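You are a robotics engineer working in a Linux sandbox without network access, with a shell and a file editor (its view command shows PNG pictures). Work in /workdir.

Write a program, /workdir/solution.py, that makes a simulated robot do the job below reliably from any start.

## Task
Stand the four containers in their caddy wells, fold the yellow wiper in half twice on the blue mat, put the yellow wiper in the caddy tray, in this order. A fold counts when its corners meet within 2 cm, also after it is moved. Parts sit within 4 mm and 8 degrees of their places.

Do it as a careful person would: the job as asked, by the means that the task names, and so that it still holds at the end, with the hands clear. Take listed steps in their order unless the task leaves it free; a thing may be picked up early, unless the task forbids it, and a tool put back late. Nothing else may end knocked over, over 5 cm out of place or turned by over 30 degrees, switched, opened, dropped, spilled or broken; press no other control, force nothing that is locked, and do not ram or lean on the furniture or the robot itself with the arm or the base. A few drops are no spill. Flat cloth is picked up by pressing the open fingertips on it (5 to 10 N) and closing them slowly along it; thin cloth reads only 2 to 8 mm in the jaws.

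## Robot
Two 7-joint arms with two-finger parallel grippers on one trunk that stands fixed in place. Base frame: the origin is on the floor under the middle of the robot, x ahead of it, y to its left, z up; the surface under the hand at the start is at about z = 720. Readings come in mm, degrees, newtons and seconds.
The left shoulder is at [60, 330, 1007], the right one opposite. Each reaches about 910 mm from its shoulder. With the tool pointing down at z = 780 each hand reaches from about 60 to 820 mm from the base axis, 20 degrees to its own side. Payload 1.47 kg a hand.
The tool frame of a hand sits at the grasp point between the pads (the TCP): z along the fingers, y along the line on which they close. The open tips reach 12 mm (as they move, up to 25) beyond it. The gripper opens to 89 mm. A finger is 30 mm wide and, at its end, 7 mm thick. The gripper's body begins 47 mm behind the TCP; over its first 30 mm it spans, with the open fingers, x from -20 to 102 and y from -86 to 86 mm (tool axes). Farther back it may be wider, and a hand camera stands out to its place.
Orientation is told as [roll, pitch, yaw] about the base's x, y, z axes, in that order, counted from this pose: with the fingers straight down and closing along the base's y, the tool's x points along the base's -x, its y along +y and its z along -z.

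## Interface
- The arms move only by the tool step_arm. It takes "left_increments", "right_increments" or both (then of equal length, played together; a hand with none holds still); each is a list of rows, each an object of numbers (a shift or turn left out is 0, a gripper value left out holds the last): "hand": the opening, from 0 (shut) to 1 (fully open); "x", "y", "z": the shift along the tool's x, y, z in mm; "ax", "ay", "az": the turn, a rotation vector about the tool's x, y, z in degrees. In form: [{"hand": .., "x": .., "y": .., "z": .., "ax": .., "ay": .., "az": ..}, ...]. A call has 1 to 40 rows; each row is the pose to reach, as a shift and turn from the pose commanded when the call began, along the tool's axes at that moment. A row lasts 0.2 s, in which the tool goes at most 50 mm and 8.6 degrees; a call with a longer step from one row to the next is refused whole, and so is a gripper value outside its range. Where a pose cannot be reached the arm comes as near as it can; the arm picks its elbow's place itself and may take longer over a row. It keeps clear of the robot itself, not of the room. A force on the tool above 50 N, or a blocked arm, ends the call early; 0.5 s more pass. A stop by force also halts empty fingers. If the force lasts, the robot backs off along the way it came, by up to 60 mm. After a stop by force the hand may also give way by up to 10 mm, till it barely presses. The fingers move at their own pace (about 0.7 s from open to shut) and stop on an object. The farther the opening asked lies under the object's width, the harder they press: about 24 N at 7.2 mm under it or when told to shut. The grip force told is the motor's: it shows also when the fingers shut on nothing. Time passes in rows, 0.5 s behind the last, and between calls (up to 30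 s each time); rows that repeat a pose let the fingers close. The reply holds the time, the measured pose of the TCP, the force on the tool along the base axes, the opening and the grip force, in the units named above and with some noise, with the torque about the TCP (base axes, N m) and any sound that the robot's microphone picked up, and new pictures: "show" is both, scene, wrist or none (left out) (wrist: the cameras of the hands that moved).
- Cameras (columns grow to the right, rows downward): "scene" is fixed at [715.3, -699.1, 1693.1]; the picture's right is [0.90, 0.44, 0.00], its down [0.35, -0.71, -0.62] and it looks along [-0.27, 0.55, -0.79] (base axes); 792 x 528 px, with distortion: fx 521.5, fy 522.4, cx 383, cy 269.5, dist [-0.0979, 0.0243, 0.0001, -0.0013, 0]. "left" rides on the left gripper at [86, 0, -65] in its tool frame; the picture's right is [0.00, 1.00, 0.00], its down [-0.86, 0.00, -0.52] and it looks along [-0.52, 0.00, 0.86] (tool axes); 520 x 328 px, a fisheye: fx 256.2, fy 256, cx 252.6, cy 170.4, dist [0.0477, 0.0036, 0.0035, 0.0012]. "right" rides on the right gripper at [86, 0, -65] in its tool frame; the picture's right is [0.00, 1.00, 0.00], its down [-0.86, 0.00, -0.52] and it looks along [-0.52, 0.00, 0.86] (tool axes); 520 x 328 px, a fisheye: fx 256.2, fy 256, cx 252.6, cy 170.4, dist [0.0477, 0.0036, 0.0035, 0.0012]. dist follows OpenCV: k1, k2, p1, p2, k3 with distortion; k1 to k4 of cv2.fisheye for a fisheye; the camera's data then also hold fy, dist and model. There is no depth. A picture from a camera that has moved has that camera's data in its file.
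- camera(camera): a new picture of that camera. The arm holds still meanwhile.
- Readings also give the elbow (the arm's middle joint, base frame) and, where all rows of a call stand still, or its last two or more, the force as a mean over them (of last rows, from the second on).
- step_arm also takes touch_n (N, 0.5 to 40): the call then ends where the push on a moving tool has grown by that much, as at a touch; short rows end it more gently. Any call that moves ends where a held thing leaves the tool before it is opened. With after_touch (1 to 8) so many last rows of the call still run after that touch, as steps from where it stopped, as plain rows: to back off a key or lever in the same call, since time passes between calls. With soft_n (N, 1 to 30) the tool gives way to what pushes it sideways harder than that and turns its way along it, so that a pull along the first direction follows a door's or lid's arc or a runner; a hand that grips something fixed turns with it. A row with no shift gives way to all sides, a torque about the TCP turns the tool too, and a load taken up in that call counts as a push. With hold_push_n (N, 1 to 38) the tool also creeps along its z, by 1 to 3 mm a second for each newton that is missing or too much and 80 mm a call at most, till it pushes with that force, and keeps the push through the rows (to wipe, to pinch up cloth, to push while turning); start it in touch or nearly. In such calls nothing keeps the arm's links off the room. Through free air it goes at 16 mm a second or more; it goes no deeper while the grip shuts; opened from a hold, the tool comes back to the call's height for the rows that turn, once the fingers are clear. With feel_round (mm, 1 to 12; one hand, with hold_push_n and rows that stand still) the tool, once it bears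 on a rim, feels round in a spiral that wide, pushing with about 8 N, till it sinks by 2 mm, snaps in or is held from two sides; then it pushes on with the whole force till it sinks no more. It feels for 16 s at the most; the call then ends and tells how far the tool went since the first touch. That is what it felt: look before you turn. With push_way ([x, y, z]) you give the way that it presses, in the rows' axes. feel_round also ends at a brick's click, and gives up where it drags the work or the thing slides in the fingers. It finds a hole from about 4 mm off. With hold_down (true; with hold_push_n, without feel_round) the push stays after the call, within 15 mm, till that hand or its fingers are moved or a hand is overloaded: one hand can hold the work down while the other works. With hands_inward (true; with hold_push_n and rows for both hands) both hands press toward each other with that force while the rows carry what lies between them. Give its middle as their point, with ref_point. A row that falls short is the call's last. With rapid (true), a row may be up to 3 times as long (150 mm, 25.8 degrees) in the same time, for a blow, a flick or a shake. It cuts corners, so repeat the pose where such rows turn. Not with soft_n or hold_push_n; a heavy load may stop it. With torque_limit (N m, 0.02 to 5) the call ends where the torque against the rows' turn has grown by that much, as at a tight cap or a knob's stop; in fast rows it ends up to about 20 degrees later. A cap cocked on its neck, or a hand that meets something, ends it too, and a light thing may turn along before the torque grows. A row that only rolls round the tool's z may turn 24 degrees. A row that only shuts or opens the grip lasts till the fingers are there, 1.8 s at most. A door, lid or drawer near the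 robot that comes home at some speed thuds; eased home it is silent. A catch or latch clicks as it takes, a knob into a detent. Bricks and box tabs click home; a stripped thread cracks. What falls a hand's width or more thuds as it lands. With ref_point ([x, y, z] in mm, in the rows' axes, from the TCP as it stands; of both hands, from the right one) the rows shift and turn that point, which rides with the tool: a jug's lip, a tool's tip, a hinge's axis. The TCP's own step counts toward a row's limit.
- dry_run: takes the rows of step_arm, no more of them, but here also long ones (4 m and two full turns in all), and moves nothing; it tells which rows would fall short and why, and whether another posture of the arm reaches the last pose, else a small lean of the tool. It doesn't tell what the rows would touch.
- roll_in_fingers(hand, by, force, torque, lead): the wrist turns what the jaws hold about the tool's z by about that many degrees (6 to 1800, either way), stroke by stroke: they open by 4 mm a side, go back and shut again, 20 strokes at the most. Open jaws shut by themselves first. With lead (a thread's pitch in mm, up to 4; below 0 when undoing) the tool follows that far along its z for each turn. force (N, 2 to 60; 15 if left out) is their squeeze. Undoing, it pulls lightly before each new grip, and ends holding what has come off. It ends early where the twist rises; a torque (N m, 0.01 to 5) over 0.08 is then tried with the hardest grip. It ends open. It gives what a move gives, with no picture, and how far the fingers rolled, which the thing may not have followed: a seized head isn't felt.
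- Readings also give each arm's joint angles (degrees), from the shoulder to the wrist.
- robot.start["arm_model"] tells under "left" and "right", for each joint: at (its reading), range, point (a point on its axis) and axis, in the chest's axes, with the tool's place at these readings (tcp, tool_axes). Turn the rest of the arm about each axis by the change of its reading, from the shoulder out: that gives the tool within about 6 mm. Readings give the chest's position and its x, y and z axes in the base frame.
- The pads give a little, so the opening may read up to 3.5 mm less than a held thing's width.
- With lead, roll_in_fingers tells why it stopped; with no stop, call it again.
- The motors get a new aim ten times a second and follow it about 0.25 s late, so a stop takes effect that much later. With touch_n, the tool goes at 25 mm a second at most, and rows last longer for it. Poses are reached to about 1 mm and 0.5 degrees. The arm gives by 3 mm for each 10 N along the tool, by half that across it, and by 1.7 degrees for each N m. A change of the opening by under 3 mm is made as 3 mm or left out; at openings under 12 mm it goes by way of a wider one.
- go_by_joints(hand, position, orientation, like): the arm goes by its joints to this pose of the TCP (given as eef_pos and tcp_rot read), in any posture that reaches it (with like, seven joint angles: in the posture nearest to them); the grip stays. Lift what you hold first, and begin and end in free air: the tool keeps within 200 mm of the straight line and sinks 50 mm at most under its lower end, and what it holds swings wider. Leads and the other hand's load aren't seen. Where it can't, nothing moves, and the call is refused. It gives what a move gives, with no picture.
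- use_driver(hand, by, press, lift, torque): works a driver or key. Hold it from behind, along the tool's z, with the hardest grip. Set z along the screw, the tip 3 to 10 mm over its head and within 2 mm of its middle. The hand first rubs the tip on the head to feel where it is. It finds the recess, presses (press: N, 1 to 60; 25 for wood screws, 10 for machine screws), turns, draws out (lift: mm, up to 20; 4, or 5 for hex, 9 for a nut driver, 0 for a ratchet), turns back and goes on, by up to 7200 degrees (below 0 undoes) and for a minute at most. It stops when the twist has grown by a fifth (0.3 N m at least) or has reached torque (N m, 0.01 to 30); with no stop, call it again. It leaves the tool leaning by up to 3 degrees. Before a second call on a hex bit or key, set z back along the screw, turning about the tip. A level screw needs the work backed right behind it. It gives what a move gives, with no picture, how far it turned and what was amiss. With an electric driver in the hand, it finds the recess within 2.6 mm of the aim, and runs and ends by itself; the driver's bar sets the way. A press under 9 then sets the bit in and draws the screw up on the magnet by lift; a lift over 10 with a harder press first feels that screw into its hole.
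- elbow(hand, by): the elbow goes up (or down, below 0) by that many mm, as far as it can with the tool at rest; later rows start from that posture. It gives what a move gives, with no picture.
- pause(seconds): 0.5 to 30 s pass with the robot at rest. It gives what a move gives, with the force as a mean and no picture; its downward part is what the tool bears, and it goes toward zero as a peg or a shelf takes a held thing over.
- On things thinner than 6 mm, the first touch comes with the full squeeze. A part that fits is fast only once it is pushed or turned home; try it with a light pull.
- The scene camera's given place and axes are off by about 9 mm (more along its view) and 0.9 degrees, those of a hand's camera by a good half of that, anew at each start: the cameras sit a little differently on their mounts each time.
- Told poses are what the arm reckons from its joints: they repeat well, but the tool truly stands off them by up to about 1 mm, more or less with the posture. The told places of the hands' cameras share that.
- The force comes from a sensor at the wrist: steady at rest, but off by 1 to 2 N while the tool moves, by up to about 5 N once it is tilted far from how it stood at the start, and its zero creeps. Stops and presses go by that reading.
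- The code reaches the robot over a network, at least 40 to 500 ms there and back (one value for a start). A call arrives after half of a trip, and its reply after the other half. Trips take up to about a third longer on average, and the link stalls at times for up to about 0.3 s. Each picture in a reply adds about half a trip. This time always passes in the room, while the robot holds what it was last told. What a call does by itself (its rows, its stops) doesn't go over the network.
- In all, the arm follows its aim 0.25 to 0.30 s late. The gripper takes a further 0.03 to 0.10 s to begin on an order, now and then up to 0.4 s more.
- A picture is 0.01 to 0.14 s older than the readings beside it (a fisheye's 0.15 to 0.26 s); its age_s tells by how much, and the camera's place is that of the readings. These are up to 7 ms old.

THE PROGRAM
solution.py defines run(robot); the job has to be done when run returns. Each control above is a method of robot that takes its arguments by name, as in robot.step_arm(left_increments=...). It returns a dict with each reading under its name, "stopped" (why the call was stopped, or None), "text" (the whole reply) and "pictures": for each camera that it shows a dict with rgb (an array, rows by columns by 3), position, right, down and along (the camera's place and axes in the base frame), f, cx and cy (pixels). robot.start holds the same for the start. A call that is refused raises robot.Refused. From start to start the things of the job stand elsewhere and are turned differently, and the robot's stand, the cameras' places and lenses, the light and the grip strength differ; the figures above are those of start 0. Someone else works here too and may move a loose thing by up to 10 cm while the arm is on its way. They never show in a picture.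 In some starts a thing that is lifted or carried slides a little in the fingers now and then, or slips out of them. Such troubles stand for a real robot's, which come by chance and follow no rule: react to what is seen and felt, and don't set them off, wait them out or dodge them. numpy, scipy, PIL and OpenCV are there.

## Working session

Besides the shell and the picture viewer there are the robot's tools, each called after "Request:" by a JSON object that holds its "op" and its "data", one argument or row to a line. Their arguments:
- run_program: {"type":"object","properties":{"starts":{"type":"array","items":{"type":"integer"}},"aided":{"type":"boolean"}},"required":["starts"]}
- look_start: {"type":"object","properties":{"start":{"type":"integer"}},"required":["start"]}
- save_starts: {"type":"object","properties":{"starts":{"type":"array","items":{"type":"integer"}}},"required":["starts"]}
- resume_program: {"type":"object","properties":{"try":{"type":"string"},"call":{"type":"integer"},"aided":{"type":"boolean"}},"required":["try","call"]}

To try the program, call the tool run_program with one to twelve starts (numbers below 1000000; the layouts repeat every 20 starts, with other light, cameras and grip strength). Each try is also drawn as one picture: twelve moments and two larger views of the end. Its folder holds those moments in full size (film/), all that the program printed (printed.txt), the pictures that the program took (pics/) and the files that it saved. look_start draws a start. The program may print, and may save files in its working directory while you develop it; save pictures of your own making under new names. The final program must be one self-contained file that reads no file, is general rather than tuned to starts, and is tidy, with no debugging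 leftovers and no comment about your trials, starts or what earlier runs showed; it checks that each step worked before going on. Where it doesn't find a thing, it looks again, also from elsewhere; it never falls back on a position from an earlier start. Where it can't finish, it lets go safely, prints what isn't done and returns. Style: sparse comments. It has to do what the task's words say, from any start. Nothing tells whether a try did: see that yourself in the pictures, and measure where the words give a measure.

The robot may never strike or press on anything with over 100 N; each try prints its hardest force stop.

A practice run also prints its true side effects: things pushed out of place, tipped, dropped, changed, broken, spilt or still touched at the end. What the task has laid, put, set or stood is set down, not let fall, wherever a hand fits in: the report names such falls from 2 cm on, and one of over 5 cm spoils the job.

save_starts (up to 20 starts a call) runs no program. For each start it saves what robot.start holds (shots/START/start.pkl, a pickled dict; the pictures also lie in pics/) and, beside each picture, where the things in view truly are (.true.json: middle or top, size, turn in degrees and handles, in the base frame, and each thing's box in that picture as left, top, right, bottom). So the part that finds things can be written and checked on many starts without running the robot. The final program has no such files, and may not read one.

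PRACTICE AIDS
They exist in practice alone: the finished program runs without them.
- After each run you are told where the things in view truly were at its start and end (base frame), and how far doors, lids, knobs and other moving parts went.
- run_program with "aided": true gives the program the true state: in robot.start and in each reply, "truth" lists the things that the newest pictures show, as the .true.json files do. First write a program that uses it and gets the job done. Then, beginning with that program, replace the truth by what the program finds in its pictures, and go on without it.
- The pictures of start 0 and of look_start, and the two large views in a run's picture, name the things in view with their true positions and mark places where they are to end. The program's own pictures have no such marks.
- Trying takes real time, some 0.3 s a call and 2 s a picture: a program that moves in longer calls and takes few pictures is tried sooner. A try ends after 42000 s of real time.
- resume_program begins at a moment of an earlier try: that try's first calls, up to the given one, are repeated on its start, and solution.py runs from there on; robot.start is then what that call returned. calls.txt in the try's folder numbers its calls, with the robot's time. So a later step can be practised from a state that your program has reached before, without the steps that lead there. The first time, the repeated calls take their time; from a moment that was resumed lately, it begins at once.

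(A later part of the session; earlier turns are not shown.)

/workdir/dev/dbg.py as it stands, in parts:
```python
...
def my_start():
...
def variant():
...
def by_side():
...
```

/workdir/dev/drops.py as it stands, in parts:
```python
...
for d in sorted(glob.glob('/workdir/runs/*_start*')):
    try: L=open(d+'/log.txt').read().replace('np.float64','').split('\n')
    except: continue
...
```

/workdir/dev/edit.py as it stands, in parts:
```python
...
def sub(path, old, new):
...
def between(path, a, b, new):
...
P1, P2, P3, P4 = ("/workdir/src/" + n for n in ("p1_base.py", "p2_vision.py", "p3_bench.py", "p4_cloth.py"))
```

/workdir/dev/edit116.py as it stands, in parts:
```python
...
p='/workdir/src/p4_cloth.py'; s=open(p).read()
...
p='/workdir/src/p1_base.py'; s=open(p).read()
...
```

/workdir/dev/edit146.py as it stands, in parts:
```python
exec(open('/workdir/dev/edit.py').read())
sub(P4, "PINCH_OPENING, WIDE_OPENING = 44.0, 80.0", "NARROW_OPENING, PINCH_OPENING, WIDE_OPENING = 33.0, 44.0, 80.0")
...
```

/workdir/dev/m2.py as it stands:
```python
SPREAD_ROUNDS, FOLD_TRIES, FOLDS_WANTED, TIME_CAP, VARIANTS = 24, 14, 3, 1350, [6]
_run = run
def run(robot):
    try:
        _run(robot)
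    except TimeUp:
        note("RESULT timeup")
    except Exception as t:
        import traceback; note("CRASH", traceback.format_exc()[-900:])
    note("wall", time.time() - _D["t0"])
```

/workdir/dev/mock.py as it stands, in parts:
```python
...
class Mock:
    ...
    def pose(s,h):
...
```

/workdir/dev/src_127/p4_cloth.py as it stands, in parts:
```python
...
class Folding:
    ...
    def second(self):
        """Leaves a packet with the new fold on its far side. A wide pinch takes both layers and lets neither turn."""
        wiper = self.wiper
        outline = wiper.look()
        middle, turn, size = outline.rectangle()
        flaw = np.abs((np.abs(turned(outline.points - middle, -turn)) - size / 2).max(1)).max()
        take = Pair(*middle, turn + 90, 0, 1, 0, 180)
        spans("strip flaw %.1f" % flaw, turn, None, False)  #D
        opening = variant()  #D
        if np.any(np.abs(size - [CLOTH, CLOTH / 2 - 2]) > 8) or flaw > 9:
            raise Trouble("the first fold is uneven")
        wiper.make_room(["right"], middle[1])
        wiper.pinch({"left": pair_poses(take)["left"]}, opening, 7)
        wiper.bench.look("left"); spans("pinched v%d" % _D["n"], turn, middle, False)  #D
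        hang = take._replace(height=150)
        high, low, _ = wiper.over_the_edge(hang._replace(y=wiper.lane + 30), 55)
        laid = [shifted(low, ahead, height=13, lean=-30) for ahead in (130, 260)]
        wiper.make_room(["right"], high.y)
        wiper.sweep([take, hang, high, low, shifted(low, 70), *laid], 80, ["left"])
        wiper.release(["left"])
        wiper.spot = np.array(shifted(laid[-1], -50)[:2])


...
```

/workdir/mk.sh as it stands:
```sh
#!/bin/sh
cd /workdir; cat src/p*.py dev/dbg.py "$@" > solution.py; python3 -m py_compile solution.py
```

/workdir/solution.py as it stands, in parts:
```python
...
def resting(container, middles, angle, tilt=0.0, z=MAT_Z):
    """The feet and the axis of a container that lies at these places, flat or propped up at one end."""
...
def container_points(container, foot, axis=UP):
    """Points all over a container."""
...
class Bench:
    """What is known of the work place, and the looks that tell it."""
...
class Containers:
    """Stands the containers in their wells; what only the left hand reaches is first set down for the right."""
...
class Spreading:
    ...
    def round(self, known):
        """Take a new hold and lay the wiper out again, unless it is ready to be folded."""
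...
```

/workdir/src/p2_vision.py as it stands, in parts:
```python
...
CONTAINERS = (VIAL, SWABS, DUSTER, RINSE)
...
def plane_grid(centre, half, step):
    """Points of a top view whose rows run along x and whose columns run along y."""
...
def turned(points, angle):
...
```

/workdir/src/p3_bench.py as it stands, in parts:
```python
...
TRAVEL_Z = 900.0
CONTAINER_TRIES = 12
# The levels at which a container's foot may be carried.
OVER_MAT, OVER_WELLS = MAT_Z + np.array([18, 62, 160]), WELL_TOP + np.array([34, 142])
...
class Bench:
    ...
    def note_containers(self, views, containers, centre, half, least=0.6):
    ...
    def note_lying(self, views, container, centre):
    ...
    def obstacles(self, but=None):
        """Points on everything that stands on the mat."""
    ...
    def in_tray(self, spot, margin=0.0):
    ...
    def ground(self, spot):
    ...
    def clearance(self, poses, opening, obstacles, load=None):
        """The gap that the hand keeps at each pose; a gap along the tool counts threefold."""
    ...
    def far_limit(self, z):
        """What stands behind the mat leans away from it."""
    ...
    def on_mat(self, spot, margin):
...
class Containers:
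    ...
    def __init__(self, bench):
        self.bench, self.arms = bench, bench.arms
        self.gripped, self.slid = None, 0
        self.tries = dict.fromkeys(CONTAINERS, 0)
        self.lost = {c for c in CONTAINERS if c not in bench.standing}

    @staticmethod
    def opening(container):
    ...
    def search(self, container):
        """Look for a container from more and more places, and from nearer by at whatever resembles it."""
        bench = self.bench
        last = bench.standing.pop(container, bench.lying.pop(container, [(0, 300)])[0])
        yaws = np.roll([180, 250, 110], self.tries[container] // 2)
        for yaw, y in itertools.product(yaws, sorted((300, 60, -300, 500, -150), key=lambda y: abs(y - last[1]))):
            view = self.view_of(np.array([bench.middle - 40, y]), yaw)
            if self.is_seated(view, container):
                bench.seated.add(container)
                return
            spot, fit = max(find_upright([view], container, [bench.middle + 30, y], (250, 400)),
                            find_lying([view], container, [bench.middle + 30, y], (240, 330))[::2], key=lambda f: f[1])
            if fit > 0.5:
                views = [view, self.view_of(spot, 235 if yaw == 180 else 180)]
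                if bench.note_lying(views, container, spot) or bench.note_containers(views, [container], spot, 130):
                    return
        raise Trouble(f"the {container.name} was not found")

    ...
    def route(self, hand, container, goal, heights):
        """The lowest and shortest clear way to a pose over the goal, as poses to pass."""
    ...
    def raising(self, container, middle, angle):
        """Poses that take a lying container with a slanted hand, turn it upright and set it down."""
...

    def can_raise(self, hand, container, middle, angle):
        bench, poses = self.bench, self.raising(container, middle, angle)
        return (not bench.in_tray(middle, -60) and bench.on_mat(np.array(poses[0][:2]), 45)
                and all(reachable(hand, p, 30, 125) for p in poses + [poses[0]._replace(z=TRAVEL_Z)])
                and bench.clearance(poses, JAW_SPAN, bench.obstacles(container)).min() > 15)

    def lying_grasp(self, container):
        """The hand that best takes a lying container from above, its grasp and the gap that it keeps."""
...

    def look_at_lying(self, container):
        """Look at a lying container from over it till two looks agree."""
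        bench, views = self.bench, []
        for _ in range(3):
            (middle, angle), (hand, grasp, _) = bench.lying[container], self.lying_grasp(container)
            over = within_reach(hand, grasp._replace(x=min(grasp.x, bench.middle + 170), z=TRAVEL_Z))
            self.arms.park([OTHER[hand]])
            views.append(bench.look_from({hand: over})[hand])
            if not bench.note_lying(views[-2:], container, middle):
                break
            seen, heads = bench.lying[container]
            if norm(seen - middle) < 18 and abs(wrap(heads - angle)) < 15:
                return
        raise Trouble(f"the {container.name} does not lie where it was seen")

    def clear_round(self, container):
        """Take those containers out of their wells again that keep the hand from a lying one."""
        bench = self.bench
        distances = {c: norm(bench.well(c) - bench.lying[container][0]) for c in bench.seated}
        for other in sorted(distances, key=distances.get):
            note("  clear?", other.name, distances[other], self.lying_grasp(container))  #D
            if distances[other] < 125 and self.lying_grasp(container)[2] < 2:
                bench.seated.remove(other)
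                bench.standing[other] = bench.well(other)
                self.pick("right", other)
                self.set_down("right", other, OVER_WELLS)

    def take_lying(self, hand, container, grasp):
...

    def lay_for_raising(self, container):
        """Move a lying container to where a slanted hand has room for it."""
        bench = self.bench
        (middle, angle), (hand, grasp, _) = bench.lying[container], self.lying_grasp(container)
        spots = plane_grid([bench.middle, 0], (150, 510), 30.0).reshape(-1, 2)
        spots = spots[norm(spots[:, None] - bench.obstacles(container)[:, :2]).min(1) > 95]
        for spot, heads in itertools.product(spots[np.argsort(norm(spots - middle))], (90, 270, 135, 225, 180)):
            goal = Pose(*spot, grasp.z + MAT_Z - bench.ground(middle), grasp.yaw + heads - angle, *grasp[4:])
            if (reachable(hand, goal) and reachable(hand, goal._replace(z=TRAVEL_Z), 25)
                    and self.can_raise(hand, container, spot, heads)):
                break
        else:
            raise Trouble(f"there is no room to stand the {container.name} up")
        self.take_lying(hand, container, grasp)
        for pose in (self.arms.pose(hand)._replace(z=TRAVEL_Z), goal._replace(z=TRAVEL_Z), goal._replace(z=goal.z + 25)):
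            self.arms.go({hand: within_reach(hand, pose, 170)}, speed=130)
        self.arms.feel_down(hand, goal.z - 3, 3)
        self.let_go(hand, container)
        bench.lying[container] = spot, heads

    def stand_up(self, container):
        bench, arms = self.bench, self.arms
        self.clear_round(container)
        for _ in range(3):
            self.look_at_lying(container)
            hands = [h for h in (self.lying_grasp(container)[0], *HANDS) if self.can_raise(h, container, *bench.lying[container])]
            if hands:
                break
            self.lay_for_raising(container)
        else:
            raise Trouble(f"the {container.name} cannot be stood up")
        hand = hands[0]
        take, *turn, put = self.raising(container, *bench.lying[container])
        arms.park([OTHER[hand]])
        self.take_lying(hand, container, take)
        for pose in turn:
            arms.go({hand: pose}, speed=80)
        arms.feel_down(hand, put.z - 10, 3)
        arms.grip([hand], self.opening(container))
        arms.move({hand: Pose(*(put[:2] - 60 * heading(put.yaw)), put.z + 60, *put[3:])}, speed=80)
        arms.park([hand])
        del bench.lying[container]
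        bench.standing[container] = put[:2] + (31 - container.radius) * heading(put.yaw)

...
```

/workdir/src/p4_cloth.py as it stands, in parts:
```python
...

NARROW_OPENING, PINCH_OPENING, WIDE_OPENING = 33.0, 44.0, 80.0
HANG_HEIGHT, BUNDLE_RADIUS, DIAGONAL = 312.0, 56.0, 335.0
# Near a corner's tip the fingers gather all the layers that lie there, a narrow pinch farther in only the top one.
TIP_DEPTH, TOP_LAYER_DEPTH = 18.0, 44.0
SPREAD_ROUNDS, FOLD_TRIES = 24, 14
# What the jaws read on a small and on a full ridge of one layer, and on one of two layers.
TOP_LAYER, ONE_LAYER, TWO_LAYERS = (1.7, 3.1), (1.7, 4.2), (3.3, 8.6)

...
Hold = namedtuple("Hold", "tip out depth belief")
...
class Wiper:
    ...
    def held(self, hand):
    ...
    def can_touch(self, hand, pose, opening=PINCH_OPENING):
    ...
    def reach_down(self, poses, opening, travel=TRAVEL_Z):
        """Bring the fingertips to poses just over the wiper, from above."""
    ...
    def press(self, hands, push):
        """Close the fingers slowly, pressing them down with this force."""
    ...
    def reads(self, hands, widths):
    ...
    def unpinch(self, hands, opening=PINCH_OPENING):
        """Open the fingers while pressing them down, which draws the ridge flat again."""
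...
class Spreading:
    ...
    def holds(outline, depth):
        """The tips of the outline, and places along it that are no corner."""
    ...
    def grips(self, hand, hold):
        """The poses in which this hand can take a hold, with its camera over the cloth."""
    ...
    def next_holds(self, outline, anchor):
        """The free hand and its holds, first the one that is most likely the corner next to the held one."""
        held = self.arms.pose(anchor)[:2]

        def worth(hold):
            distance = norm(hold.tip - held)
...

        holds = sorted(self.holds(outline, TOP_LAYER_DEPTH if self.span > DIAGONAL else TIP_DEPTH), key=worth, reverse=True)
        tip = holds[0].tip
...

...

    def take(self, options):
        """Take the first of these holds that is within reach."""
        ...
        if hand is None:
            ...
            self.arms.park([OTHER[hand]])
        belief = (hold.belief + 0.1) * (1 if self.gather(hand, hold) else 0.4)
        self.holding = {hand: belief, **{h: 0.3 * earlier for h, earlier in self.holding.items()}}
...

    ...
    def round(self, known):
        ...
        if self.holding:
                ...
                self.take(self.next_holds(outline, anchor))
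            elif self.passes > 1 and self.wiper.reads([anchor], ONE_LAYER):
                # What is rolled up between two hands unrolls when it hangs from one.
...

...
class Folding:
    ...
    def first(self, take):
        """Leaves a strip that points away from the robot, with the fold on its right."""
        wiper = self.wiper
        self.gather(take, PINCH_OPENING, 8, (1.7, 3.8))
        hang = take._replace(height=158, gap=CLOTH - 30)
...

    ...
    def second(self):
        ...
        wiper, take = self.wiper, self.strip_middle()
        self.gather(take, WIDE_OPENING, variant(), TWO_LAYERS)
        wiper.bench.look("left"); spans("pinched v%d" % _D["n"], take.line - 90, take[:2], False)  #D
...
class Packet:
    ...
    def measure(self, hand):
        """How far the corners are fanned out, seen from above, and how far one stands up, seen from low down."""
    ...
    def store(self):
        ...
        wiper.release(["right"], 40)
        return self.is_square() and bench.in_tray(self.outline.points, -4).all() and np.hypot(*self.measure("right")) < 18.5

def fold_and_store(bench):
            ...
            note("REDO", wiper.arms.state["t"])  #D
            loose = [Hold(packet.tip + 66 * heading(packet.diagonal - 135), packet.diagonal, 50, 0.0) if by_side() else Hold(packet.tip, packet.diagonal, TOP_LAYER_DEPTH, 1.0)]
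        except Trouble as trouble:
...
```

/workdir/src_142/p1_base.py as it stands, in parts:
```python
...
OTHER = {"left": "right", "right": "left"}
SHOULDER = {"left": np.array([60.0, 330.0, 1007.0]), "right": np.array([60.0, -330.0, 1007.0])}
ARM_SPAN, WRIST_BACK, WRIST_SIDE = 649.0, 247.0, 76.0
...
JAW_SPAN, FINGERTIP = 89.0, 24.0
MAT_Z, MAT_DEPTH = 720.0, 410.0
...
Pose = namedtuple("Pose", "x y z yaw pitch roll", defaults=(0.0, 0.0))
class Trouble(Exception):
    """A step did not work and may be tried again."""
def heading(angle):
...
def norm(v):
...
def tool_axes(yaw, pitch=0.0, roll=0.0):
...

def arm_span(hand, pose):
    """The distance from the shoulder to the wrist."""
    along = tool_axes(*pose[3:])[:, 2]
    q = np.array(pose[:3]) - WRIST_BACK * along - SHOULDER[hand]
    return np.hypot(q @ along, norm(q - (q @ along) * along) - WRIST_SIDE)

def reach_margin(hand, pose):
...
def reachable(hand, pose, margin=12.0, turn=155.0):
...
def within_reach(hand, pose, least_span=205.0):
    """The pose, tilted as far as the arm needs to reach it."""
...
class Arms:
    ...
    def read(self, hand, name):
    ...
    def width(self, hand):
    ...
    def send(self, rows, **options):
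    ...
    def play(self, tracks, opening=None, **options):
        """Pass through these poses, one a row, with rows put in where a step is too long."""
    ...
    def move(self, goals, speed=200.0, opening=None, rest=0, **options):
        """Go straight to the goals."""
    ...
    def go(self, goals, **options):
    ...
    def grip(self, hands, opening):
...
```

```bash
cd /workdir; cp -r src src_146; cat > /tmp/e1.py <<'E'
exec(open('/workdir/dev/edit.py').read())
sub(P3,'CONTAINER_TRIES = 12','CONTAINER_TRIES = 16')
sub(P3,'''        self.lost = {c for c in CONTAINERS if c not in bench.standing}
''','''        self.lost = {c for c in CONTAINERS if c not in bench.standing}
        self.raised_at = {h: np.zeros((0, 2)) for h in HANDS}
''')
sub(P3,'''                if bench.note_lying(views, container, spot) or bench.note_containers(views, [container], spot, 130):
''','''                if bench.note_lying(views, container, spot) or bench.note_containers(views, [container], spot, 130, least):
''')
sub(P3,'''        yaws = np.roll([180, 250, 110], self.tries[container] // 2)
''','''        yaws, least = np.roll([180, 250, 110], self.tries[container] // 2), 0.73 if self.tries[container] % 4 < 3 else 0.6
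''')
between(P3,'    def can_raise(','    def look_at_lying(','''    def raisers(self, container, middle, angle):
        """The hands that can stand a container up from this place, and have not tried that twice before."""
        bench, poses = self.bench, self.raising(container, middle, angle)
        hands = [h for h in HANDS if np.sum(norm(self.raised_at[h] - middle) < 40) < 2
                 and all(reachable(h, p, 30, 125) for p in poses + [poses[0]._replace(z=TRAVEL_Z)])]
        has_room = (hands and not bench.in_tray(middle, -60) and bench.on_mat(np.array(poses[0][:2]), 45)
                    and min(wrist(p)[0] for p in poses) > 200
                    and bench.clearance(poses, JAW_SPAN, bench.obstacles(container)).min() > 15)
        return sorted(hands, key=lambda h: -min(reach_margin(h, p) for p in poses)) if has_room else []

    def lying_grasps(self, container):
        """The hands and poses that take a lying container from above and the gaps that they keep, the best first."""
        bench = self.bench
        middle, angle = bench.lying[container]
        options = [(h, within_reach(h, Pose(*middle, bench.ground(middle) + 28, angle + turn), 178))
                   for h in HANDS for turn in (0, 180)]
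        options = [(h, p._replace(z=p.z + 0.4 * norm(p[4:]))) for h, p in options if reachable(h, p, 0) and norm(p[4:]) < 17]
        if not options or middle[0] > bench.far_limit(MAT_Z) + 30:
            raise Trouble(f"the {container.name} lies out of reach")
        gaps = bench.clearance([p for _, p in options], self.opening(container), bench.obstacles(container))
        ease = [0.02 * reach_margin(h, p) - abs(p.roll) - 0.3 * abs(p.pitch) for h, p in options]
        return [(*options[k], gaps[k]) for k in np.argsort(-np.minimum(gaps, 15) - ease)]

''')
sub(P3,'bench.lying[container], self.lying_grasp(container)\n            over','bench.lying[container], self.lying_grasps(container)[0]\n            over')
sub(P3,'distances[other], self.lying_grasp(container))  #D','distances[other], self.lying_grasps(container)[0][2])  #D')
sub(P3,'self.lying_grasp(container)[2] < 2','self.lying_grasps(container)[0][2] < 2')
between(P3,'    def lay_for_raising(','        self.take_lying(hand, container, grasp)','''    def lay_for_raising(self, container):
        """Move a lying container to where a slanted hand has room for it."""
        bench, grasps = self.bench, self.lying_grasps(container)
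        middle, angle = bench.lying[container]
        spots = plane_grid([bench.middle, 0], (150, 510), 30.0).reshape(-1, 2)
        room = norm(spots[:, None] - bench.obstacles(container)[:, :2]).min(1)
        cost = norm(spots - middle) + 12 * np.maximum(95 - room, 0) + 2 * np.abs(spots[:, 0] - bench.middle)
        spots = [spots[k] for k in np.argsort(cost) if room[k] > 60]
        for (hand, grasp, _), spot, heads in itertools.product(grasps, spots, (90, 270, 135, 225, 180)):
            goal = Pose(*spot, grasp.z + MAT_Z - bench.ground(middle), grasp.yaw + heads - angle, *grasp[4:])
            if (reachable(hand, goal) and reachable(hand, goal._replace(z=TRAVEL_Z), 25) and self.raisers(container, spot, heads)
                    and bench.clearance([goal], JAW_SPAN, bench.obstacles(container))[0] > 15):
                break
        else:
            raise Trouble(f"there is no room to stand the {container.name} up")
''')
sub(P3,'''            hands = [h for h in (self.lying_grasp(container)[0], *HANDS) if self.can_raise(h, container, *bench.lying[container])]
            if hands:
''','''            if hands := self.raisers(container, *bench.lying[container]):
''')
sub(P3,'''        take, *turn, put = self.raising(container, *bench.lying[container])
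''','''        self.raised_at[hand] = np.vstack([self.raised_at[hand], bench.lying[container][0]])
        take, *turn, put = self.raising(container, *bench.lying[container])
''')
sub(P1,'''def arm_span(hand, pose):
    """The distance from the shoulder to the wrist."""
    along = tool_axes(*pose[3:])[:, 2]
    q = np.array(pose[:3]) - WRIST_BACK * along - SHOULDER[hand]
''','''def wrist(pose):
    return pose[:3] - WRIST_BACK * tool_axes(*pose[3:])[:, 2]


def arm_span(hand, pose):
    """The distance from the shoulder to the wrist."""
    along, q = tool_axes(*pose[3:])[:, 2], wrist(pose) - SHOULDER[hand]
''')
E
python3 /tmp/e1.py; cat dev/edit.py; grep -n "lying_grasp\b\|can_raise" src/*.py; cat dev/mock.py | head -80
```

```text
import re
def sub(path, old, new):
    s = open(path).read()
    assert s.count(old) == 1, (path, s.count(old), old[:70])
    open(path, "w").write(s.replace(old, new))
def between(path, a, b, new):
    s = open(path).read()
    assert s.count(a) == 1, (path, s.count(a), a)
    i = s.index(a); j = s.index(b, i + 1)
    open(path, "w").write(s[:i] + new + s[j:])
P1, P2, P3, P4 = ("/workdir/src/" + n for n in ("p1_base.py", "p2_vision.py", "p3_bench.py", "p4_cloth.py"))
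import sys,os,pickle,glob
os.makedirs('/tmp/mock_start0',exist_ok=True); os.chdir('/tmp/mock_start0')
exec(open('/workdir/solution.py').read())
PIC=pickle.load(open('/workdir/runs/115_start5/v047_right.pkl','rb'))[0]
FOLDS_WANTED=1
def note(*a): print(*[("%.2f" % x if isinstance(x, (float, np.floating)) else x) for x in a])
class Mock:
    class Refused(Exception): pass
    def __init__(s):
        s.p={'left':np.array([380,550,1020.]),'right':np.array([380,-480,1020.])}; s.R={h:tool_axes(180) for h in HANDS}
        s.w={h:89. for h in HANDS}; s.t=0; s.j={h:0. for h in HANDS}; s.poly=None; s.start=s.reply()
    def pose(s,h):
        r,p,y=Rotation.from_matrix(s.R[h]*[-1,1,-1]).as_euler('xyz',degrees=True); return Pose(*s.p[h],y,p,r)
    def reply(s):
        d=dict(t=s.t,stopped=None,text='')
        for h in HANDS:
            q=s.pose(h); gap=norm(s.p['left']-s.p['right'])
            d.update({h+'_eef_pos':s.p[h].copy(),h+'_tcp_rot':[q.roll,q.pitch,q.yaw],h+'_grip_width':s.w[h],h+'_gripper_force':20,h+'_force':[0,-SIDE[h]*2*(gap>268),0],h+'_joint angles':[0]*6+[SIDE[h]*s.j[h]],h+'_elbow':SHOULDER[h]})
        return d
    def step_arm(s,**k):
        base={h:(s.p[h].copy(),s.R[h].copy()) for h in HANDS}; warn=set()
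        n=max(len(k.get(h+'_increments',[])) for h in HANDS)
        for i in range(n):
            for h in HANDS:
                if h+'_increments' not in k: continue
                r=k[h+'_increments'][i]; p,R=base[h]
                s.p[h]=p+R@[r.get(a,0) for a in 'xyz']; s.R[h]=R@Rotation.from_rotvec([r.get('a'+a,0) for a in 'xyz'],degrees=True).as_matrix()
                if 'hand' in r: s.w[h]=max(r['hand']*89,np.random.choice([3.5,3.5,9]))
                q=s.pose(h); s.j[h]+=wrap(wrist_turn(h,q)-s.j[h])
                if not 168<arm_span(h,q)<649: warn.add((h,'span',int(arm_span(h,q))//10*10))
                if abs(s.j[h])>160: warn.add((h,'wrist',int(s.j[h])//10*10))
                if q.x<178 and abs(q.y)<120 and q.z<1100 : warn.add((h,'body',int(q.x)//20*20))
                g=B.clearance([q],44,B.obstacles())[0]
                if g<6: warn.add((h,'gap',int(g)))
            L,Rr=s.pose('left'),s.pose('right')
            pts=np.concatenate([np.array(list(itertools.product(np.linspace(lo[0],hi[0],5),np.linspace(-hi[1],hi[1],5),np.linspace(lo[2],hi[2],5)))) for lo,hi in hand_boxes(10)])@s.R['left'].T+s.p['left']
            m=B.middle; B.middle=2000; g=B.clearance([Rr],10,pts)[0]; B.middle=m
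            if g<8: warn.add(('hands',int(g)))
        if warn: print('     WARN',sorted(warn,key=str),[np.round(s.pose(h)).astype(int).tolist() for h in HANDS],[f.name for f in __import__('traceback').extract_stack()[-7:-3]])
        s.t+=0.2*n+0.7
        return s.reply()
    def go_by_joints(s,hand,position,orientation,like):
        s.p[hand]=np.array(position); s.R[hand]=tool_axes(180); return s.reply()
    def camera(s,camera):
        R=s.R[camera]; pic=dict(PIC,position=s.p[camera]+R@CAMERA_MOUNT,right=R@[0,1,0],down=R@unit(np.array([-.86,0,-.52])),along=R@unit(np.array([-.52,0,.86])))
        v=View(pic,np.zeros(6),1.0); poly=np.array(s.poly(),float)
        pts=np.concatenate([np.linspace(a,b,30) for a,b in zip(poly,np.roll(poly,-1,0))])
        im=np.zeros((328,520,3),np.uint8); im[:]=(85,125,170)
        cv2.fillPoly(im,[(v.project(lift(pts,722))*16).astype(np.int32)],(200,170,40),cv2.LINE_AA,4)
        return dict(pictures={camera:dict(pic,rgb=im)})
def box(c,a,hx,hy): return np.array(c)+turned([(-hx,-hy),(hx,-hy),(hx,hy),(-hx,hy)],a)
for mx,my in eval(sys.argv[1]):
    print('=====',mx,my)
    M=Mock(); B=Bench(M); B.middle=mx; B.caddy=np.array([mx-60,my-310,0.]); B.seated=set(CONTAINERS); B.heap=np.array([[mx-30.,my]]); B.ends=np.array([my-600.,my+600.]); B.check_caddy=lambda v: True
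    st=dict(n=0,poly=box((mx-30,my),30,80,90))
    M.poly=lambda: st['poly']
    def wrapf(cls,name,after):
        f=cls.__dict__.get('_o'+name) or getattr(cls,name); setattr(cls,'_o'+name,f)
        def g(self,*a):
            r=f(self,*a); after(self,r,*a); return r
        setattr(cls,name,g)
    def a1(self,r,anchor):
        tip=fingertips(self.arms.pose(anchor))[:2]; s=SIDE[anchor]; c=tip+285*heading(180+50*s)
        st['poly']=[tip,c,c+200*heading(180+140*s)]
    def a2(self,end,*a):
        st['n']+=1
        k=st['n']-int(sys.argv[2])
        st['poly']=box((end.x-115,end.y),3,128,146) if k>0 else np.array([(-245,-147),(10,-120),(10,120),(-245,147)])+end[:2] if k==0 else box((end.x-100,end.y),20,80,120)
    wrapf(Spreading,'draw_aside',a1); wrapf(Spreading,'lay',a2)
    wrapf(Folding,'first',lambda self,r,*a: st.update(poly=box(self.wiper.spot,12,147,72)))
    wrapf(Folding,'second',lambda self,r,*a: st.update(poly=box(self.wiper.spot,0,73,73)))
    f=Wiper.__dict__.get('_od') or Wiper.draw; Wiper._od=f
    def dr(self,hand,poses,speed=80.):
        f(self,hand,poses,speed)
        if speed==40: st.update(poly=box(B.caddy[:2],-20,73,73))
    Wiper.draw=dr
    print(fold_and_store(B), M.t)
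```

```bash
cd /workdir; ./mk.sh dev/m2.py; cat > dev/t30.py <<'E'
import sys,os,time,collections
os.makedirs('/tmp/mock_start0',exist_ok=True); os.chdir('/tmp/mock_start0')
exec(open('/workdir/solution.py').read())
def note(*a): pass
MATS=[(480,20),(430,-80),(530,-130),(480,-80),(480,70),(480,-30),(430,20),(580,-80),(630,-30),(430,70),(530,-30),(430,-130)]
rng=np.random.default_rng(int(sys.argv[1]))
class R: start={}
class Stop(Exception): pass
res=collections.Counter(); worst=0
for mx,my in MATS:
  for k in range(14):
    B=Bench(R()); B.middle=mx; B.caddy=np.array([mx-60,my-310,0.]); c=CONTAINERS[rng.integers(4)]
    B.seated=set(CONTAINERS)-{c}; B.ends=np.array([my-600.,my+600.])
    hc=np.array([mx+rng.uniform(-80,15),my+rng.uniform(-40,55)]); g=plane_grid(hc,110,12.).reshape(-1,2); B.heap=g[norm(g-hc)<108]
    where=k%2
    while True:
        m=B.caddy[:2]+rng.uniform(-1,1,2)*[70,80] if where else np.array([mx,my])+rng.uniform(-1,1,2)*[190,560]
        a=rng.uniform(0,360); pts=container_points(c,*resting(c,m,a,z=B.ground(m)))
        if norm(pts[:,None,:2]-B.obstacles()[:,:2]).min()>5: break
    B.lying[c]=m,a; C=Containers(B)
    def stop(hand,c,grasp): raise Stop(hand,np.round(grasp))
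    C.take_lying=stop; t=time.time()
    try:
        if C.raisers(c,m,a): r='direct'; C.lying_grasps(c)
        else: C.lay_for_raising(c)
    except Stop as e:
        g=[x for x in C.lying_grasps(c) if x[0]==e.args[0] and abs(x[1].yaw-e.args[1][3])<1][0][2]; r='laid'
        if g<2: print('gap',mx,my,c.name,m.round()-[mx,my],round(a),round(g),[round(x[2]) for x in C.lying_grasps(c)]); r='tight'
    except Trouble as e: r='fail'; print(mx,my,c.name,m.round(),round(a),e)
    res[r]+=1; worst=max(worst,time.time()-t)
print(res,worst)
E
python3 dev/t30.py 0
```

```text
gap 480 20 rinse bottle [ 56. 129.] 138 0 [0, 0, 0]
gap 480 20 rinse bottle [-117. -297.] 108 0 [0, 0, 0]
gap 430 -80 rinse bottle [177.  70.] 93 -26 [-26, -26, -26, -26]
gap 430 -80 duster can [138. 427.] 184 -4 [-4]
gap 430 -80 duster can [   9. -460.] 353 0 [0]
gap 430 -80 duster can [ 176. -479.] 180 -40 [-40]
gap 530 -130 lens fluid vial [ 158. -417.] 26 0 [0, -27]
gap 530 -130 duster can [ -18. -313.] 293 1 [1, 1]
gap 530 -130 lens fluid vial [ -25. -244.] 171 0 [0]
gap 480 -80 rinse bottle [ 96. -68.] 212 0 [0, 0, 0]
gap 480 -80 duster can [-159. -165.] 187 2 [2, 2, 2]
gap 480 -80 duster can [157. 362.] 64 -5 [-5, -5]
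gap 480 70 rinse bottle [  22. -126.] 225 0 [0, 0, 0]
gap 480 70 duster can [185. -81.] 303 -30 [-30, -30, -32, -32]
gap 430 20 rinse bottle [158. 282.] 99 -8 [-8, -8]
gap 430 20 lens fluid vial [176. -46.] 342 -2 [-2, -46, -46]
gap 430 20 lens fluid vial [-126. -283.] 79 0 [0, 0, 0, 0]
gap 580 -80 rinse bottle [-113. -291.] 98 0 [0, 0]
gap 580 -80 swab canister [ -11. -349.] 89 0 [0, 0]
gap 580 -80 lens fluid vial [ 119. -460.] 329 0 [0]
gap 580 -80 duster can [-128. -241.] 86 0 [0, 0, 0, 0]
gap 630 -30 lens fluid vial [ 181. -151.] 30 -22 [-22]
gap 630 -30 rinse bottle [  98. -476.] 137 0 [0, 0]
gap 630 -30 swab canister [ -39. -361.] 169 0 [0]
gap 630 -30 rinse bottle [ -15. -287.] 76 0 [0, 0]
630 -30 swab canister [ 613. -539.] 291 there is no room to stand the swab canister up
630 -30 swab canister [ 617. -298.] 88 there is no room to stand the swab canister up
gap 430 70 duster can [150. 403.] 192 -19 [-19]
gap 530 -30 duster can [ -22. -276.] 123 0 [0, 0, 6]
gap 530 -30 duster can [-120. -281.] 288 0 [0, 0, 0]
gap 530 -30 lens fluid vial [   6. -283.] 261 0 [0, 0]
gap 530 -30 duster can [   2. -372.] 277 0 [0, 0]
gap 430 -130 lens fluid vial [ -10. -317.] 45 2 [2, 0]
gap 430 -130 lens fluid vial [139.  21.] 268 0 [0, 0, 0, 0]
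gap 430 -130 rinse bottle [ -11. -294.] 53 0 [0, 0]
gap 430 -130 rinse bottle [-59. 215.] 356 0 [0, 0, 0, 0]
Counter({'laid': 121, 'tight': 34, 'direct': 11, 'fail': 2}) 0.44565558433532715
```

```bash
cd /workdir; cat > /tmp/e2.py <<'E'
exec(open('/workdir/dev/edit.py').read())
sub(P3,'''        options = [(h, within_reach(h, Pose(*middle, bench.ground(middle) + 28, angle + turn), 178))
                   for h in HANDS for turn in (0, 180)]
''','''        spots = middle + np.outer([0, -20, min(20, container.body - container.height / 2 - 15)], heading(angle))
        options = [(h, within_reach(h, Pose(*spot, bench.ground(middle) + 28, angle + turn), 178))
                   for h in HANDS for spot in spots for turn in (0, 180)]
''')
sub(P3,'''0.3 * abs(p.pitch) for h, p in options]''','''0.3 * abs(p.pitch) - 0.15 * norm(p[:2] - middle) for h, p in options]''')
sub(P3,'''            goal = Pose(*spot, grasp.z + MAT_Z - bench.ground(middle), grasp.yaw + heads - angle, *grasp[4:])
            if (reachable(hand, goal) and reachable(hand, goal._replace(z=TRAVEL_Z), 25) and''','''            goal = Pose(*(spot + turned(grasp[:2] - middle, heads - angle)), grasp.z + MAT_Z - bench.ground(middle),
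                        grasp.yaw + heads - angle, *grasp[4:])
            if (reachable(hand, goal) and reachable(hand, goal._replace(z=TRAVEL_Z)) and''')
sub(P3,'bench.on_mat(np.array(poses[0][:2]), 45)','bench.on_mat(np.array(poses[0][:2]), 40)')
sub(P3,'(150, 510), 30.0)','(150, 510), 20.0)')
E
python3 /tmp/e2.py; ./mk.sh dev/m2.py; python3 dev/t30.py 0 | cut -c1-90; python3 dev/t30.py 1 | grep -v ^gap
```

```text
gap 480 20 rinse bottle [ 56. 129.] 138 0 [0, 0, 0, 0, 0, 0, 0, 0, 0]
gap 480 20 rinse bottle [-117. -297.] 108 0 [0, 0, 0, 0, 0, 0, 1, 1, 1]
gap 430 -80 rinse bottle [177.  70.] 93 -26 [-26, -26, -26, -26, -26, -26, -26, -26, -27, 
gap 430 -80 duster can [   9. -460.] 353 0 [0, 0, 0]
gap 430 -80 duster can [ 176. -479.] 180 -20 [-20, -40, -60]
gap 530 -130 lens fluid vial [ 158. -417.] 26 0 [0, 0, -6, -9, -27, -45]
gap 530 -130 lens fluid vial [ -25. -244.] 171 0 [0, 0, 0]
gap 480 -80 rinse bottle [ 96. -68.] 212 0 [0, 0, 0, 0, 0, 0, 0, 0, 0]
gap 480 -80 duster can [-159. -165.] 187 2 [2, 2, 2, 2, 2, 0, 0, 2, 0]
gap 480 70 rinse bottle [  22. -126.] 225 0 [0, 0, 0, 0, 0, 0, 0, 0, 0]
gap 480 70 duster can [185. -81.] 303 -19 [-19, -19, -21, -21, -30, -30, -32, -32, -39, -4
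gap 430 20 rinse bottle [158. 282.] 99 -7 [-7, -7, -8, -8, -11, -11]
gap 430 20 lens fluid vial [-126. -283.] 79 0 [0, 0, 2, 2, 2, 2, 0, 0, 0, 0, 0, 0]
gap 580 -80 rinse bottle [-113. -291.] 98 0 [0, 0, 0, 0, 1, 1]
gap 580 -80 swab canister [ -11. -349.] 89 0 [0, 0, 0, 0, 0, 0]
gap 580 -80 lens fluid vial [ 119. -460.] 329 0 [0, 0, -4]
gap 580 -80 duster can [-128. -241.] 86 0 [0, 0, 0, 0, 0, 0, 0, 0, 0, 0, 1, 1]
gap 630 -30 lens fluid vial [ 181. -151.] 30 -13 [-13, -22]
gap 630 -30 rinse bottle [ -15. -287.] 76 0 [0, 0, 0, 0, 0, 0]
gap 630 -30 swab canister [ -13. -268.] 88 0 [0, 0, 0, 0, 0, 0]
gap 430 70 duster can [150. 403.] 192 0 [0, -19, -39]
gap 530 -30 duster can [-120. -281.] 288 0 [0, 0, 3, 3, 0, 0, 0, 0, 2]
gap 530 -30 lens fluid vial [   6. -283.] 261 0 [0, 0, 0, 0, 0, 0]
gap 530 -30 duster can [   2. -372.] 277 0 [0, 0, 0, 0, 0, 0]
gap 430 -130 lens fluid vial [139.  21.] 268 0 [0, 0, 3, 3, 0, 0, 3, 3, 0, 0, 0, 0]
gap 430 -130 rinse bottle [ -11. -294.] 53 0 [0, 0, 0, 0, 1, 1]
gap 430 -130 rinse bottle [-59. 215.] 356 0 [0, 0, 0, 0, 0, 0, 0, 0, 0, 0, 0, 0]
Counter({'laid': 130, 'tight': 27, 'direct': 11}) 0.3686366081237793
Counter({'laid': 126, 'tight': 24, 'direct': 18}) 0.3782155513763428
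```

```bash
cd /workdir; python3 dev/cm.py 260 146_start60@:12 146_start56@:12; grep -n "T hang\|HOLD\|lifted\|stretch" runs/146_start60/log.txt | sed 's/np.float64//g' | cut -c1-170 | head -40
```

```text
84:  HOLD left [504.5 137.8] 67.44 0.00 depth 24 true (0, [54.0, 93.0])
87:  lifted 24 3.60
88:  T hang [[414,239,1001],[441,257,940],[446,203,828],[393,245,910]] d [69,124,106,94,180,58] 0.10
100:  HOLD left [597.4 161. ] -58.08 0.94 depth 44.00 true (3, [99.0, 110.0])
104:  lifted 44.00 3.10
106:  lifted 49.00 3.90
108:  lifted 72.00 2.50
109:  T hang [[420,178,828],[391,241,721],[434,253,802],[431,248,991]] d [128,92,189,178,81,273] 0.14
115:  HOLD right [362.  122.1] -136.13 1.24 depth 18.00 true (1, [1.0, 151.0])
121:  lifted 18.00 2.50
122:  stretch 330.57 1.70 0.55
123:  T hang [[437,157,858],[417,-55,1042],[411,165,862],[432,275,995]] d [281,284,174,181,27,334] 0.20
129:  HOLD left [435.1 141.1] 167.32 1.37 depth 18.00 true (2, [1.0, 6.0])
133:  lifted 18.00 3.60
134:  stretch 248.71 3.85 0.60
135:  T hang [[409,266,1041],[418,-13,1044],[406,270,1049],[421,234,813]] d [279,283,239,231,9,338] 0.17
143:  T hang [[418,273,1043],[376,229,800],[418,276,1052],[423,254,801]] d [250,260,252,243,9,53] 0.11
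150:  HOLD right [429.5 164.8] -147.00 0.63 depth 18.00 true (3, [1.0, 47.0])
154:  lifted 18.00 2.50
155:  stretch 235.51 1.55 0.30
156:  T hang [[417,262,1040],[450,0,1019],[417,267,1048],[412,3,1038]] d [265,271,264,259,9,43] 0.20
164:  T hang [[450,91,779],[539,-5,722],[327,-22,782],[418,-10,1039]] d [143,221,273,281,167,339] 0.15
169:  HOLD left [299.1 191.1] 139.09 1.35 depth 18.00 true (1, [1.0, 127.0])
172:  lifted 18.00 2.50
173:  stretch 393.00 1.20 0.30
174:  T hang [[426,134,842],[418,347,1034],[401,126,858],[418,-76,1039]] d [287,283,272,288,31,423] 0.19
180:  HOLD right [424.2 203.5] -172.27 1.30 depth 44.00 true (0, [2.0, 14.0])
182:  lifted 44.00 2.80
183:  stretch 239.32 4.55 0.25
184:  T hang [[383,241,773],[417,269,1030],[395,-16,1031],[390,-17,785]] d [261,286,246,258,364,378] 0.14
202:  HOLD left [581.5 185.2] 57.56 0.93 depth 44.00 true (0, [2.0, 11.0])
204:  lifted 44.00 2.50
205:  T hang [[424,290,1054],[466,247,808],[480,172,721],[389,283,807]] d [253,116,167,250,358,85] 0.12
211:  HOLD right [353.9 102.6] -158.04 0.57 depth 18.00 true (2, [6.0, 99.0])
216:  lifted 18.00 2.80
217:  stretch 361.29 1.20 0.15
218:  T hang [[422,337,1054],[442,162,895],[410,-68,1045],[408,157,877]] d [237,276,281,253,405,39] 0.15
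223:  HOLD left [460.4 160.8] 161.35 1.33 depth 44.00 true (3, [5.0, 18.0])
226:  lifted 44.00 0.00
228:  lifted 49.00 0.00
```

View /workdir/dev/m.png

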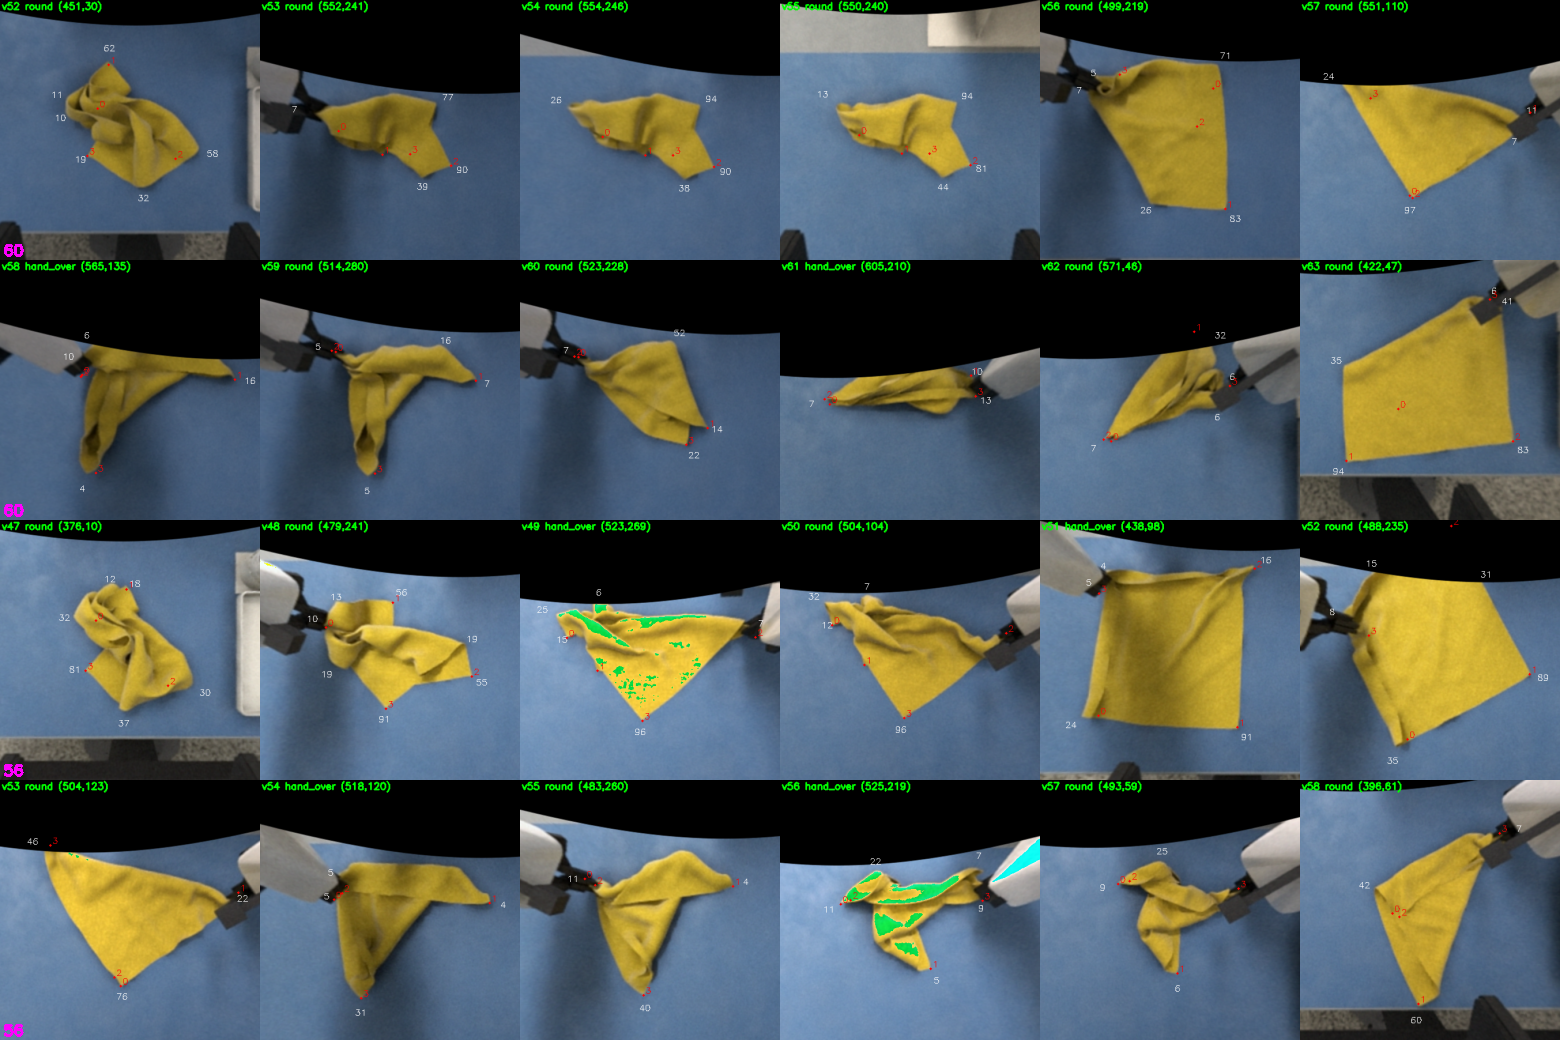

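```bash
cd /workdir; cat > /tmp/e3.py <<'E'
exec(open('/workdir/dev/edit.py').read())
sub(P4,'NARROW_OPENING, PINCH_OPENING, WIDE_OPENING = 33.0,','NARROW_OPENING, PINCH_OPENING, WIDE_OPENING = 38.0,')
sub(P4,'312.0, 56.0, 335.0','312.0, 56.0, 325.0')
sub(P4,'''# What the jaws read on a small and on a full ridge of one layer, and on one of two layers.
TOP_LAYER, ONE_LAYER, TWO_LAYERS = (1.7, 3.1), (1.7, 4.2), (3.3, 8.6)''','''# What the jaws read on a ridge that is surely one layer, on any clean ridge of one layer, and on one of two layers.
TOP_LAYER, ONE_LAYER, TWO_LAYERS = (1.8, 3.05), (1.7, 3.8), (3.3, 8.6)''')
sub(P4,'self.gather(take, PINCH_OPENING, 8, (1.7, 3.8))','self.gather(take, PINCH_OPENING, 8, ONE_LAYER)')
between(P4,'        holds = sorted(self.holds(outline, TOP_LAYER_DEPTH if self.span','    def take(self, options)','''        holds = self.holds(outline, TOP_LAYER_DEPTH if self.span > DIAGONAL else TIP_DEPTH)
        return [(OTHER[anchor], hold) for hold in sorted(holds, key=worth, reverse=True)]

    def gather(self, hand, hold):
        """Pinch a single layer: wider where the fingers get too little, narrower and farther in where they get too much."""
        wiper, arms, pose = self.wiper, self.arms, next(self.grips(hand, hold))
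        depth, opening = hold.depth, PINCH_OPENING if hold.depth < TOP_LAYER_DEPTH else NARROW_OPENING
        for attempt in range(4):
            spot = Pose(*(hold.tip - depth * heading(hold.out)), *pose[2:])
            if not attempt:
                wiper.reach_down({hand: spot}, opening, 840 if self.holding else TRAVEL_Z)
            elif wiper.can_touch(hand, spot) and self.has_room(hand, spot):
                arms.move({hand: arms.pose(hand)._replace(z=spot.z)})
                wiper.unpinch([hand])
                arms.go({hand: spot._replace(z=785)}, opening=opening)
                arms.go({hand: spot}, speed=90)
            else:
                break
            wiper.press([hand], 7)
            arms.move({hand: spot._replace(z=spot.z + 22)}, speed=60)
            note("  lifted", depth, arms.width(hand), opening)  #D
            if wiper.reads([hand], TOP_LAYER) or self.crumpled and wiper.held(hand):
                break
            if arms.width(hand) < np.mean(TOP_LAYER):
                depth, opening = depth + 3, opening + 6
            else:
                depth, opening = max(depth + 11, TOP_LAYER_DEPTH), min(opening - 2, NARROW_OPENING)
        if not wiper.held(hand):
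            raise Trouble("the fingers gathered no cloth")
        return wiper.reads([hand], TOP_LAYER)

''')
sub(P4,'(1 if self.gather(hand, hold) else 0.4)','(1 if self.gather(hand, hold) else 0.25)')
sub(P4,'self.wiper.reads([anchor], ONE_LAYER)','self.wiper.reads([anchor], TOP_LAYER)')
sub(P4,' if by_side() else Hold(packet.tip, packet.diagonal, TOP_LAYER_DEPTH, 1.0)]',']')
sub(P4,'self.gather(take, WIDE_OPENING, variant(), TWO_LAYERS)','variant()  #D\n        self.gather(take, WIDE_OPENING, 6, TWO_LAYERS)')
sub(P4,'np.hypot(*self.measure("right")) < 18.5','np.hypot(*self.measure("right")) < 17.5')
E
python3 /tmp/e3.py; cat > dev/m3.py <<'E'
_rng = np.random.default_rng(my_start())
_carry = Containers.carry
_left = [3]
def carry(self, hand, container, goal, heights):
    if hand == "right" and heights is OVER_WELLS and _left[0] and _rng.random() < 0.6 and norm(np.subtract(goal[:2], self.arms.pose(hand)[:2])) > 100:
        _left[0] -= 1
        way = self.route(hand, container, goal, heights)
        self.arms.go({hand: way[0]}, speed=80)
        path = np.vstack([np.linspace(a, b, int(norm(np.subtract(a[:3], b[:3])) / 32) + 2)[1:] for a, b in zip(way, way[1:])])
        k = max(len(path) - 1 - int(_rng.integers(0, 11)), 0)
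        rows = self.arms.rows(hand, path[:k + 3][:40])
        try:
            self.arms.play({hand: path[:max(k - 2, 1)]})
            rows = self.arms.rows(hand, path[max(k - 2, 1):k + 3])
            for r in rows[min(1, len(rows) - 1):]: r["hand"] = (2 * container.radius + 5) / JAW_SPAN
            self.arms.send({hand: rows})
        except Trouble:
            pass
        self.arms.grip([hand], 2 * container.radius + 5)
        self.bench.standing[container] = path[k, :2]
        raise Trouble("test drop at %s" % path[k, :2].round())
    _carry(self, hand, container, goal, heights)
Containers.carry = carry
def fold_and_store(bench): return False
_run = run
def run(robot):
    try:
        _run(robot)
    except Exception as t:
        import traceback; note("CRASH", traceback.format_exc()[-900:])
E
./mk.sh dev/m3.py
```

```text
(no output)
```

Request:
{"op": "run_program", "data": {
  "starts": [64,65,66,67,68,69,70,71,72,73,74,82],
  "aided": true
}}

```text
start 64: the simulator could not run this start; take another

start 65: the simulator could not run this start; take another

start 66: the simulator could not run this start; take another

start 67: the simulator could not run this start; take another

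start 68: the simulator could not run this start; take another

start 69: the simulator could not run this start; take another

start 70: the simulator could not run this start; take another

start 71: the simulator could not run this start; take another

start 72: the simulator could not run this start; take another

start 73: the simulator could not run this start; take another

start 74: the simulator could not run this start; take another

start 82: the simulator could not run this start; take another
```

```bash
cd /workdir; df -h . /tmp; du -sh runs; ls -d runs/147* 2>/dev/null; ls runs/147_start64 2>/dev/null | head; free -g; tail -5 solution.py
```

```text
Filesystem      Size  Used Avail Use% Mounted on
/dev/vda        252G   12G   70G  14% /
/dev/vda        252G   12G   70G  14% /
9.4G	runs
               total        used        free      shared  buff/cache   available
Mem:               3           0           3           0           0           3
Swap:              0           0           0
def run(robot):
    try:
        _run(robot)
    except Exception as t:
        import traceback; note("CRASH", traceback.format_exc()[-900:])
```

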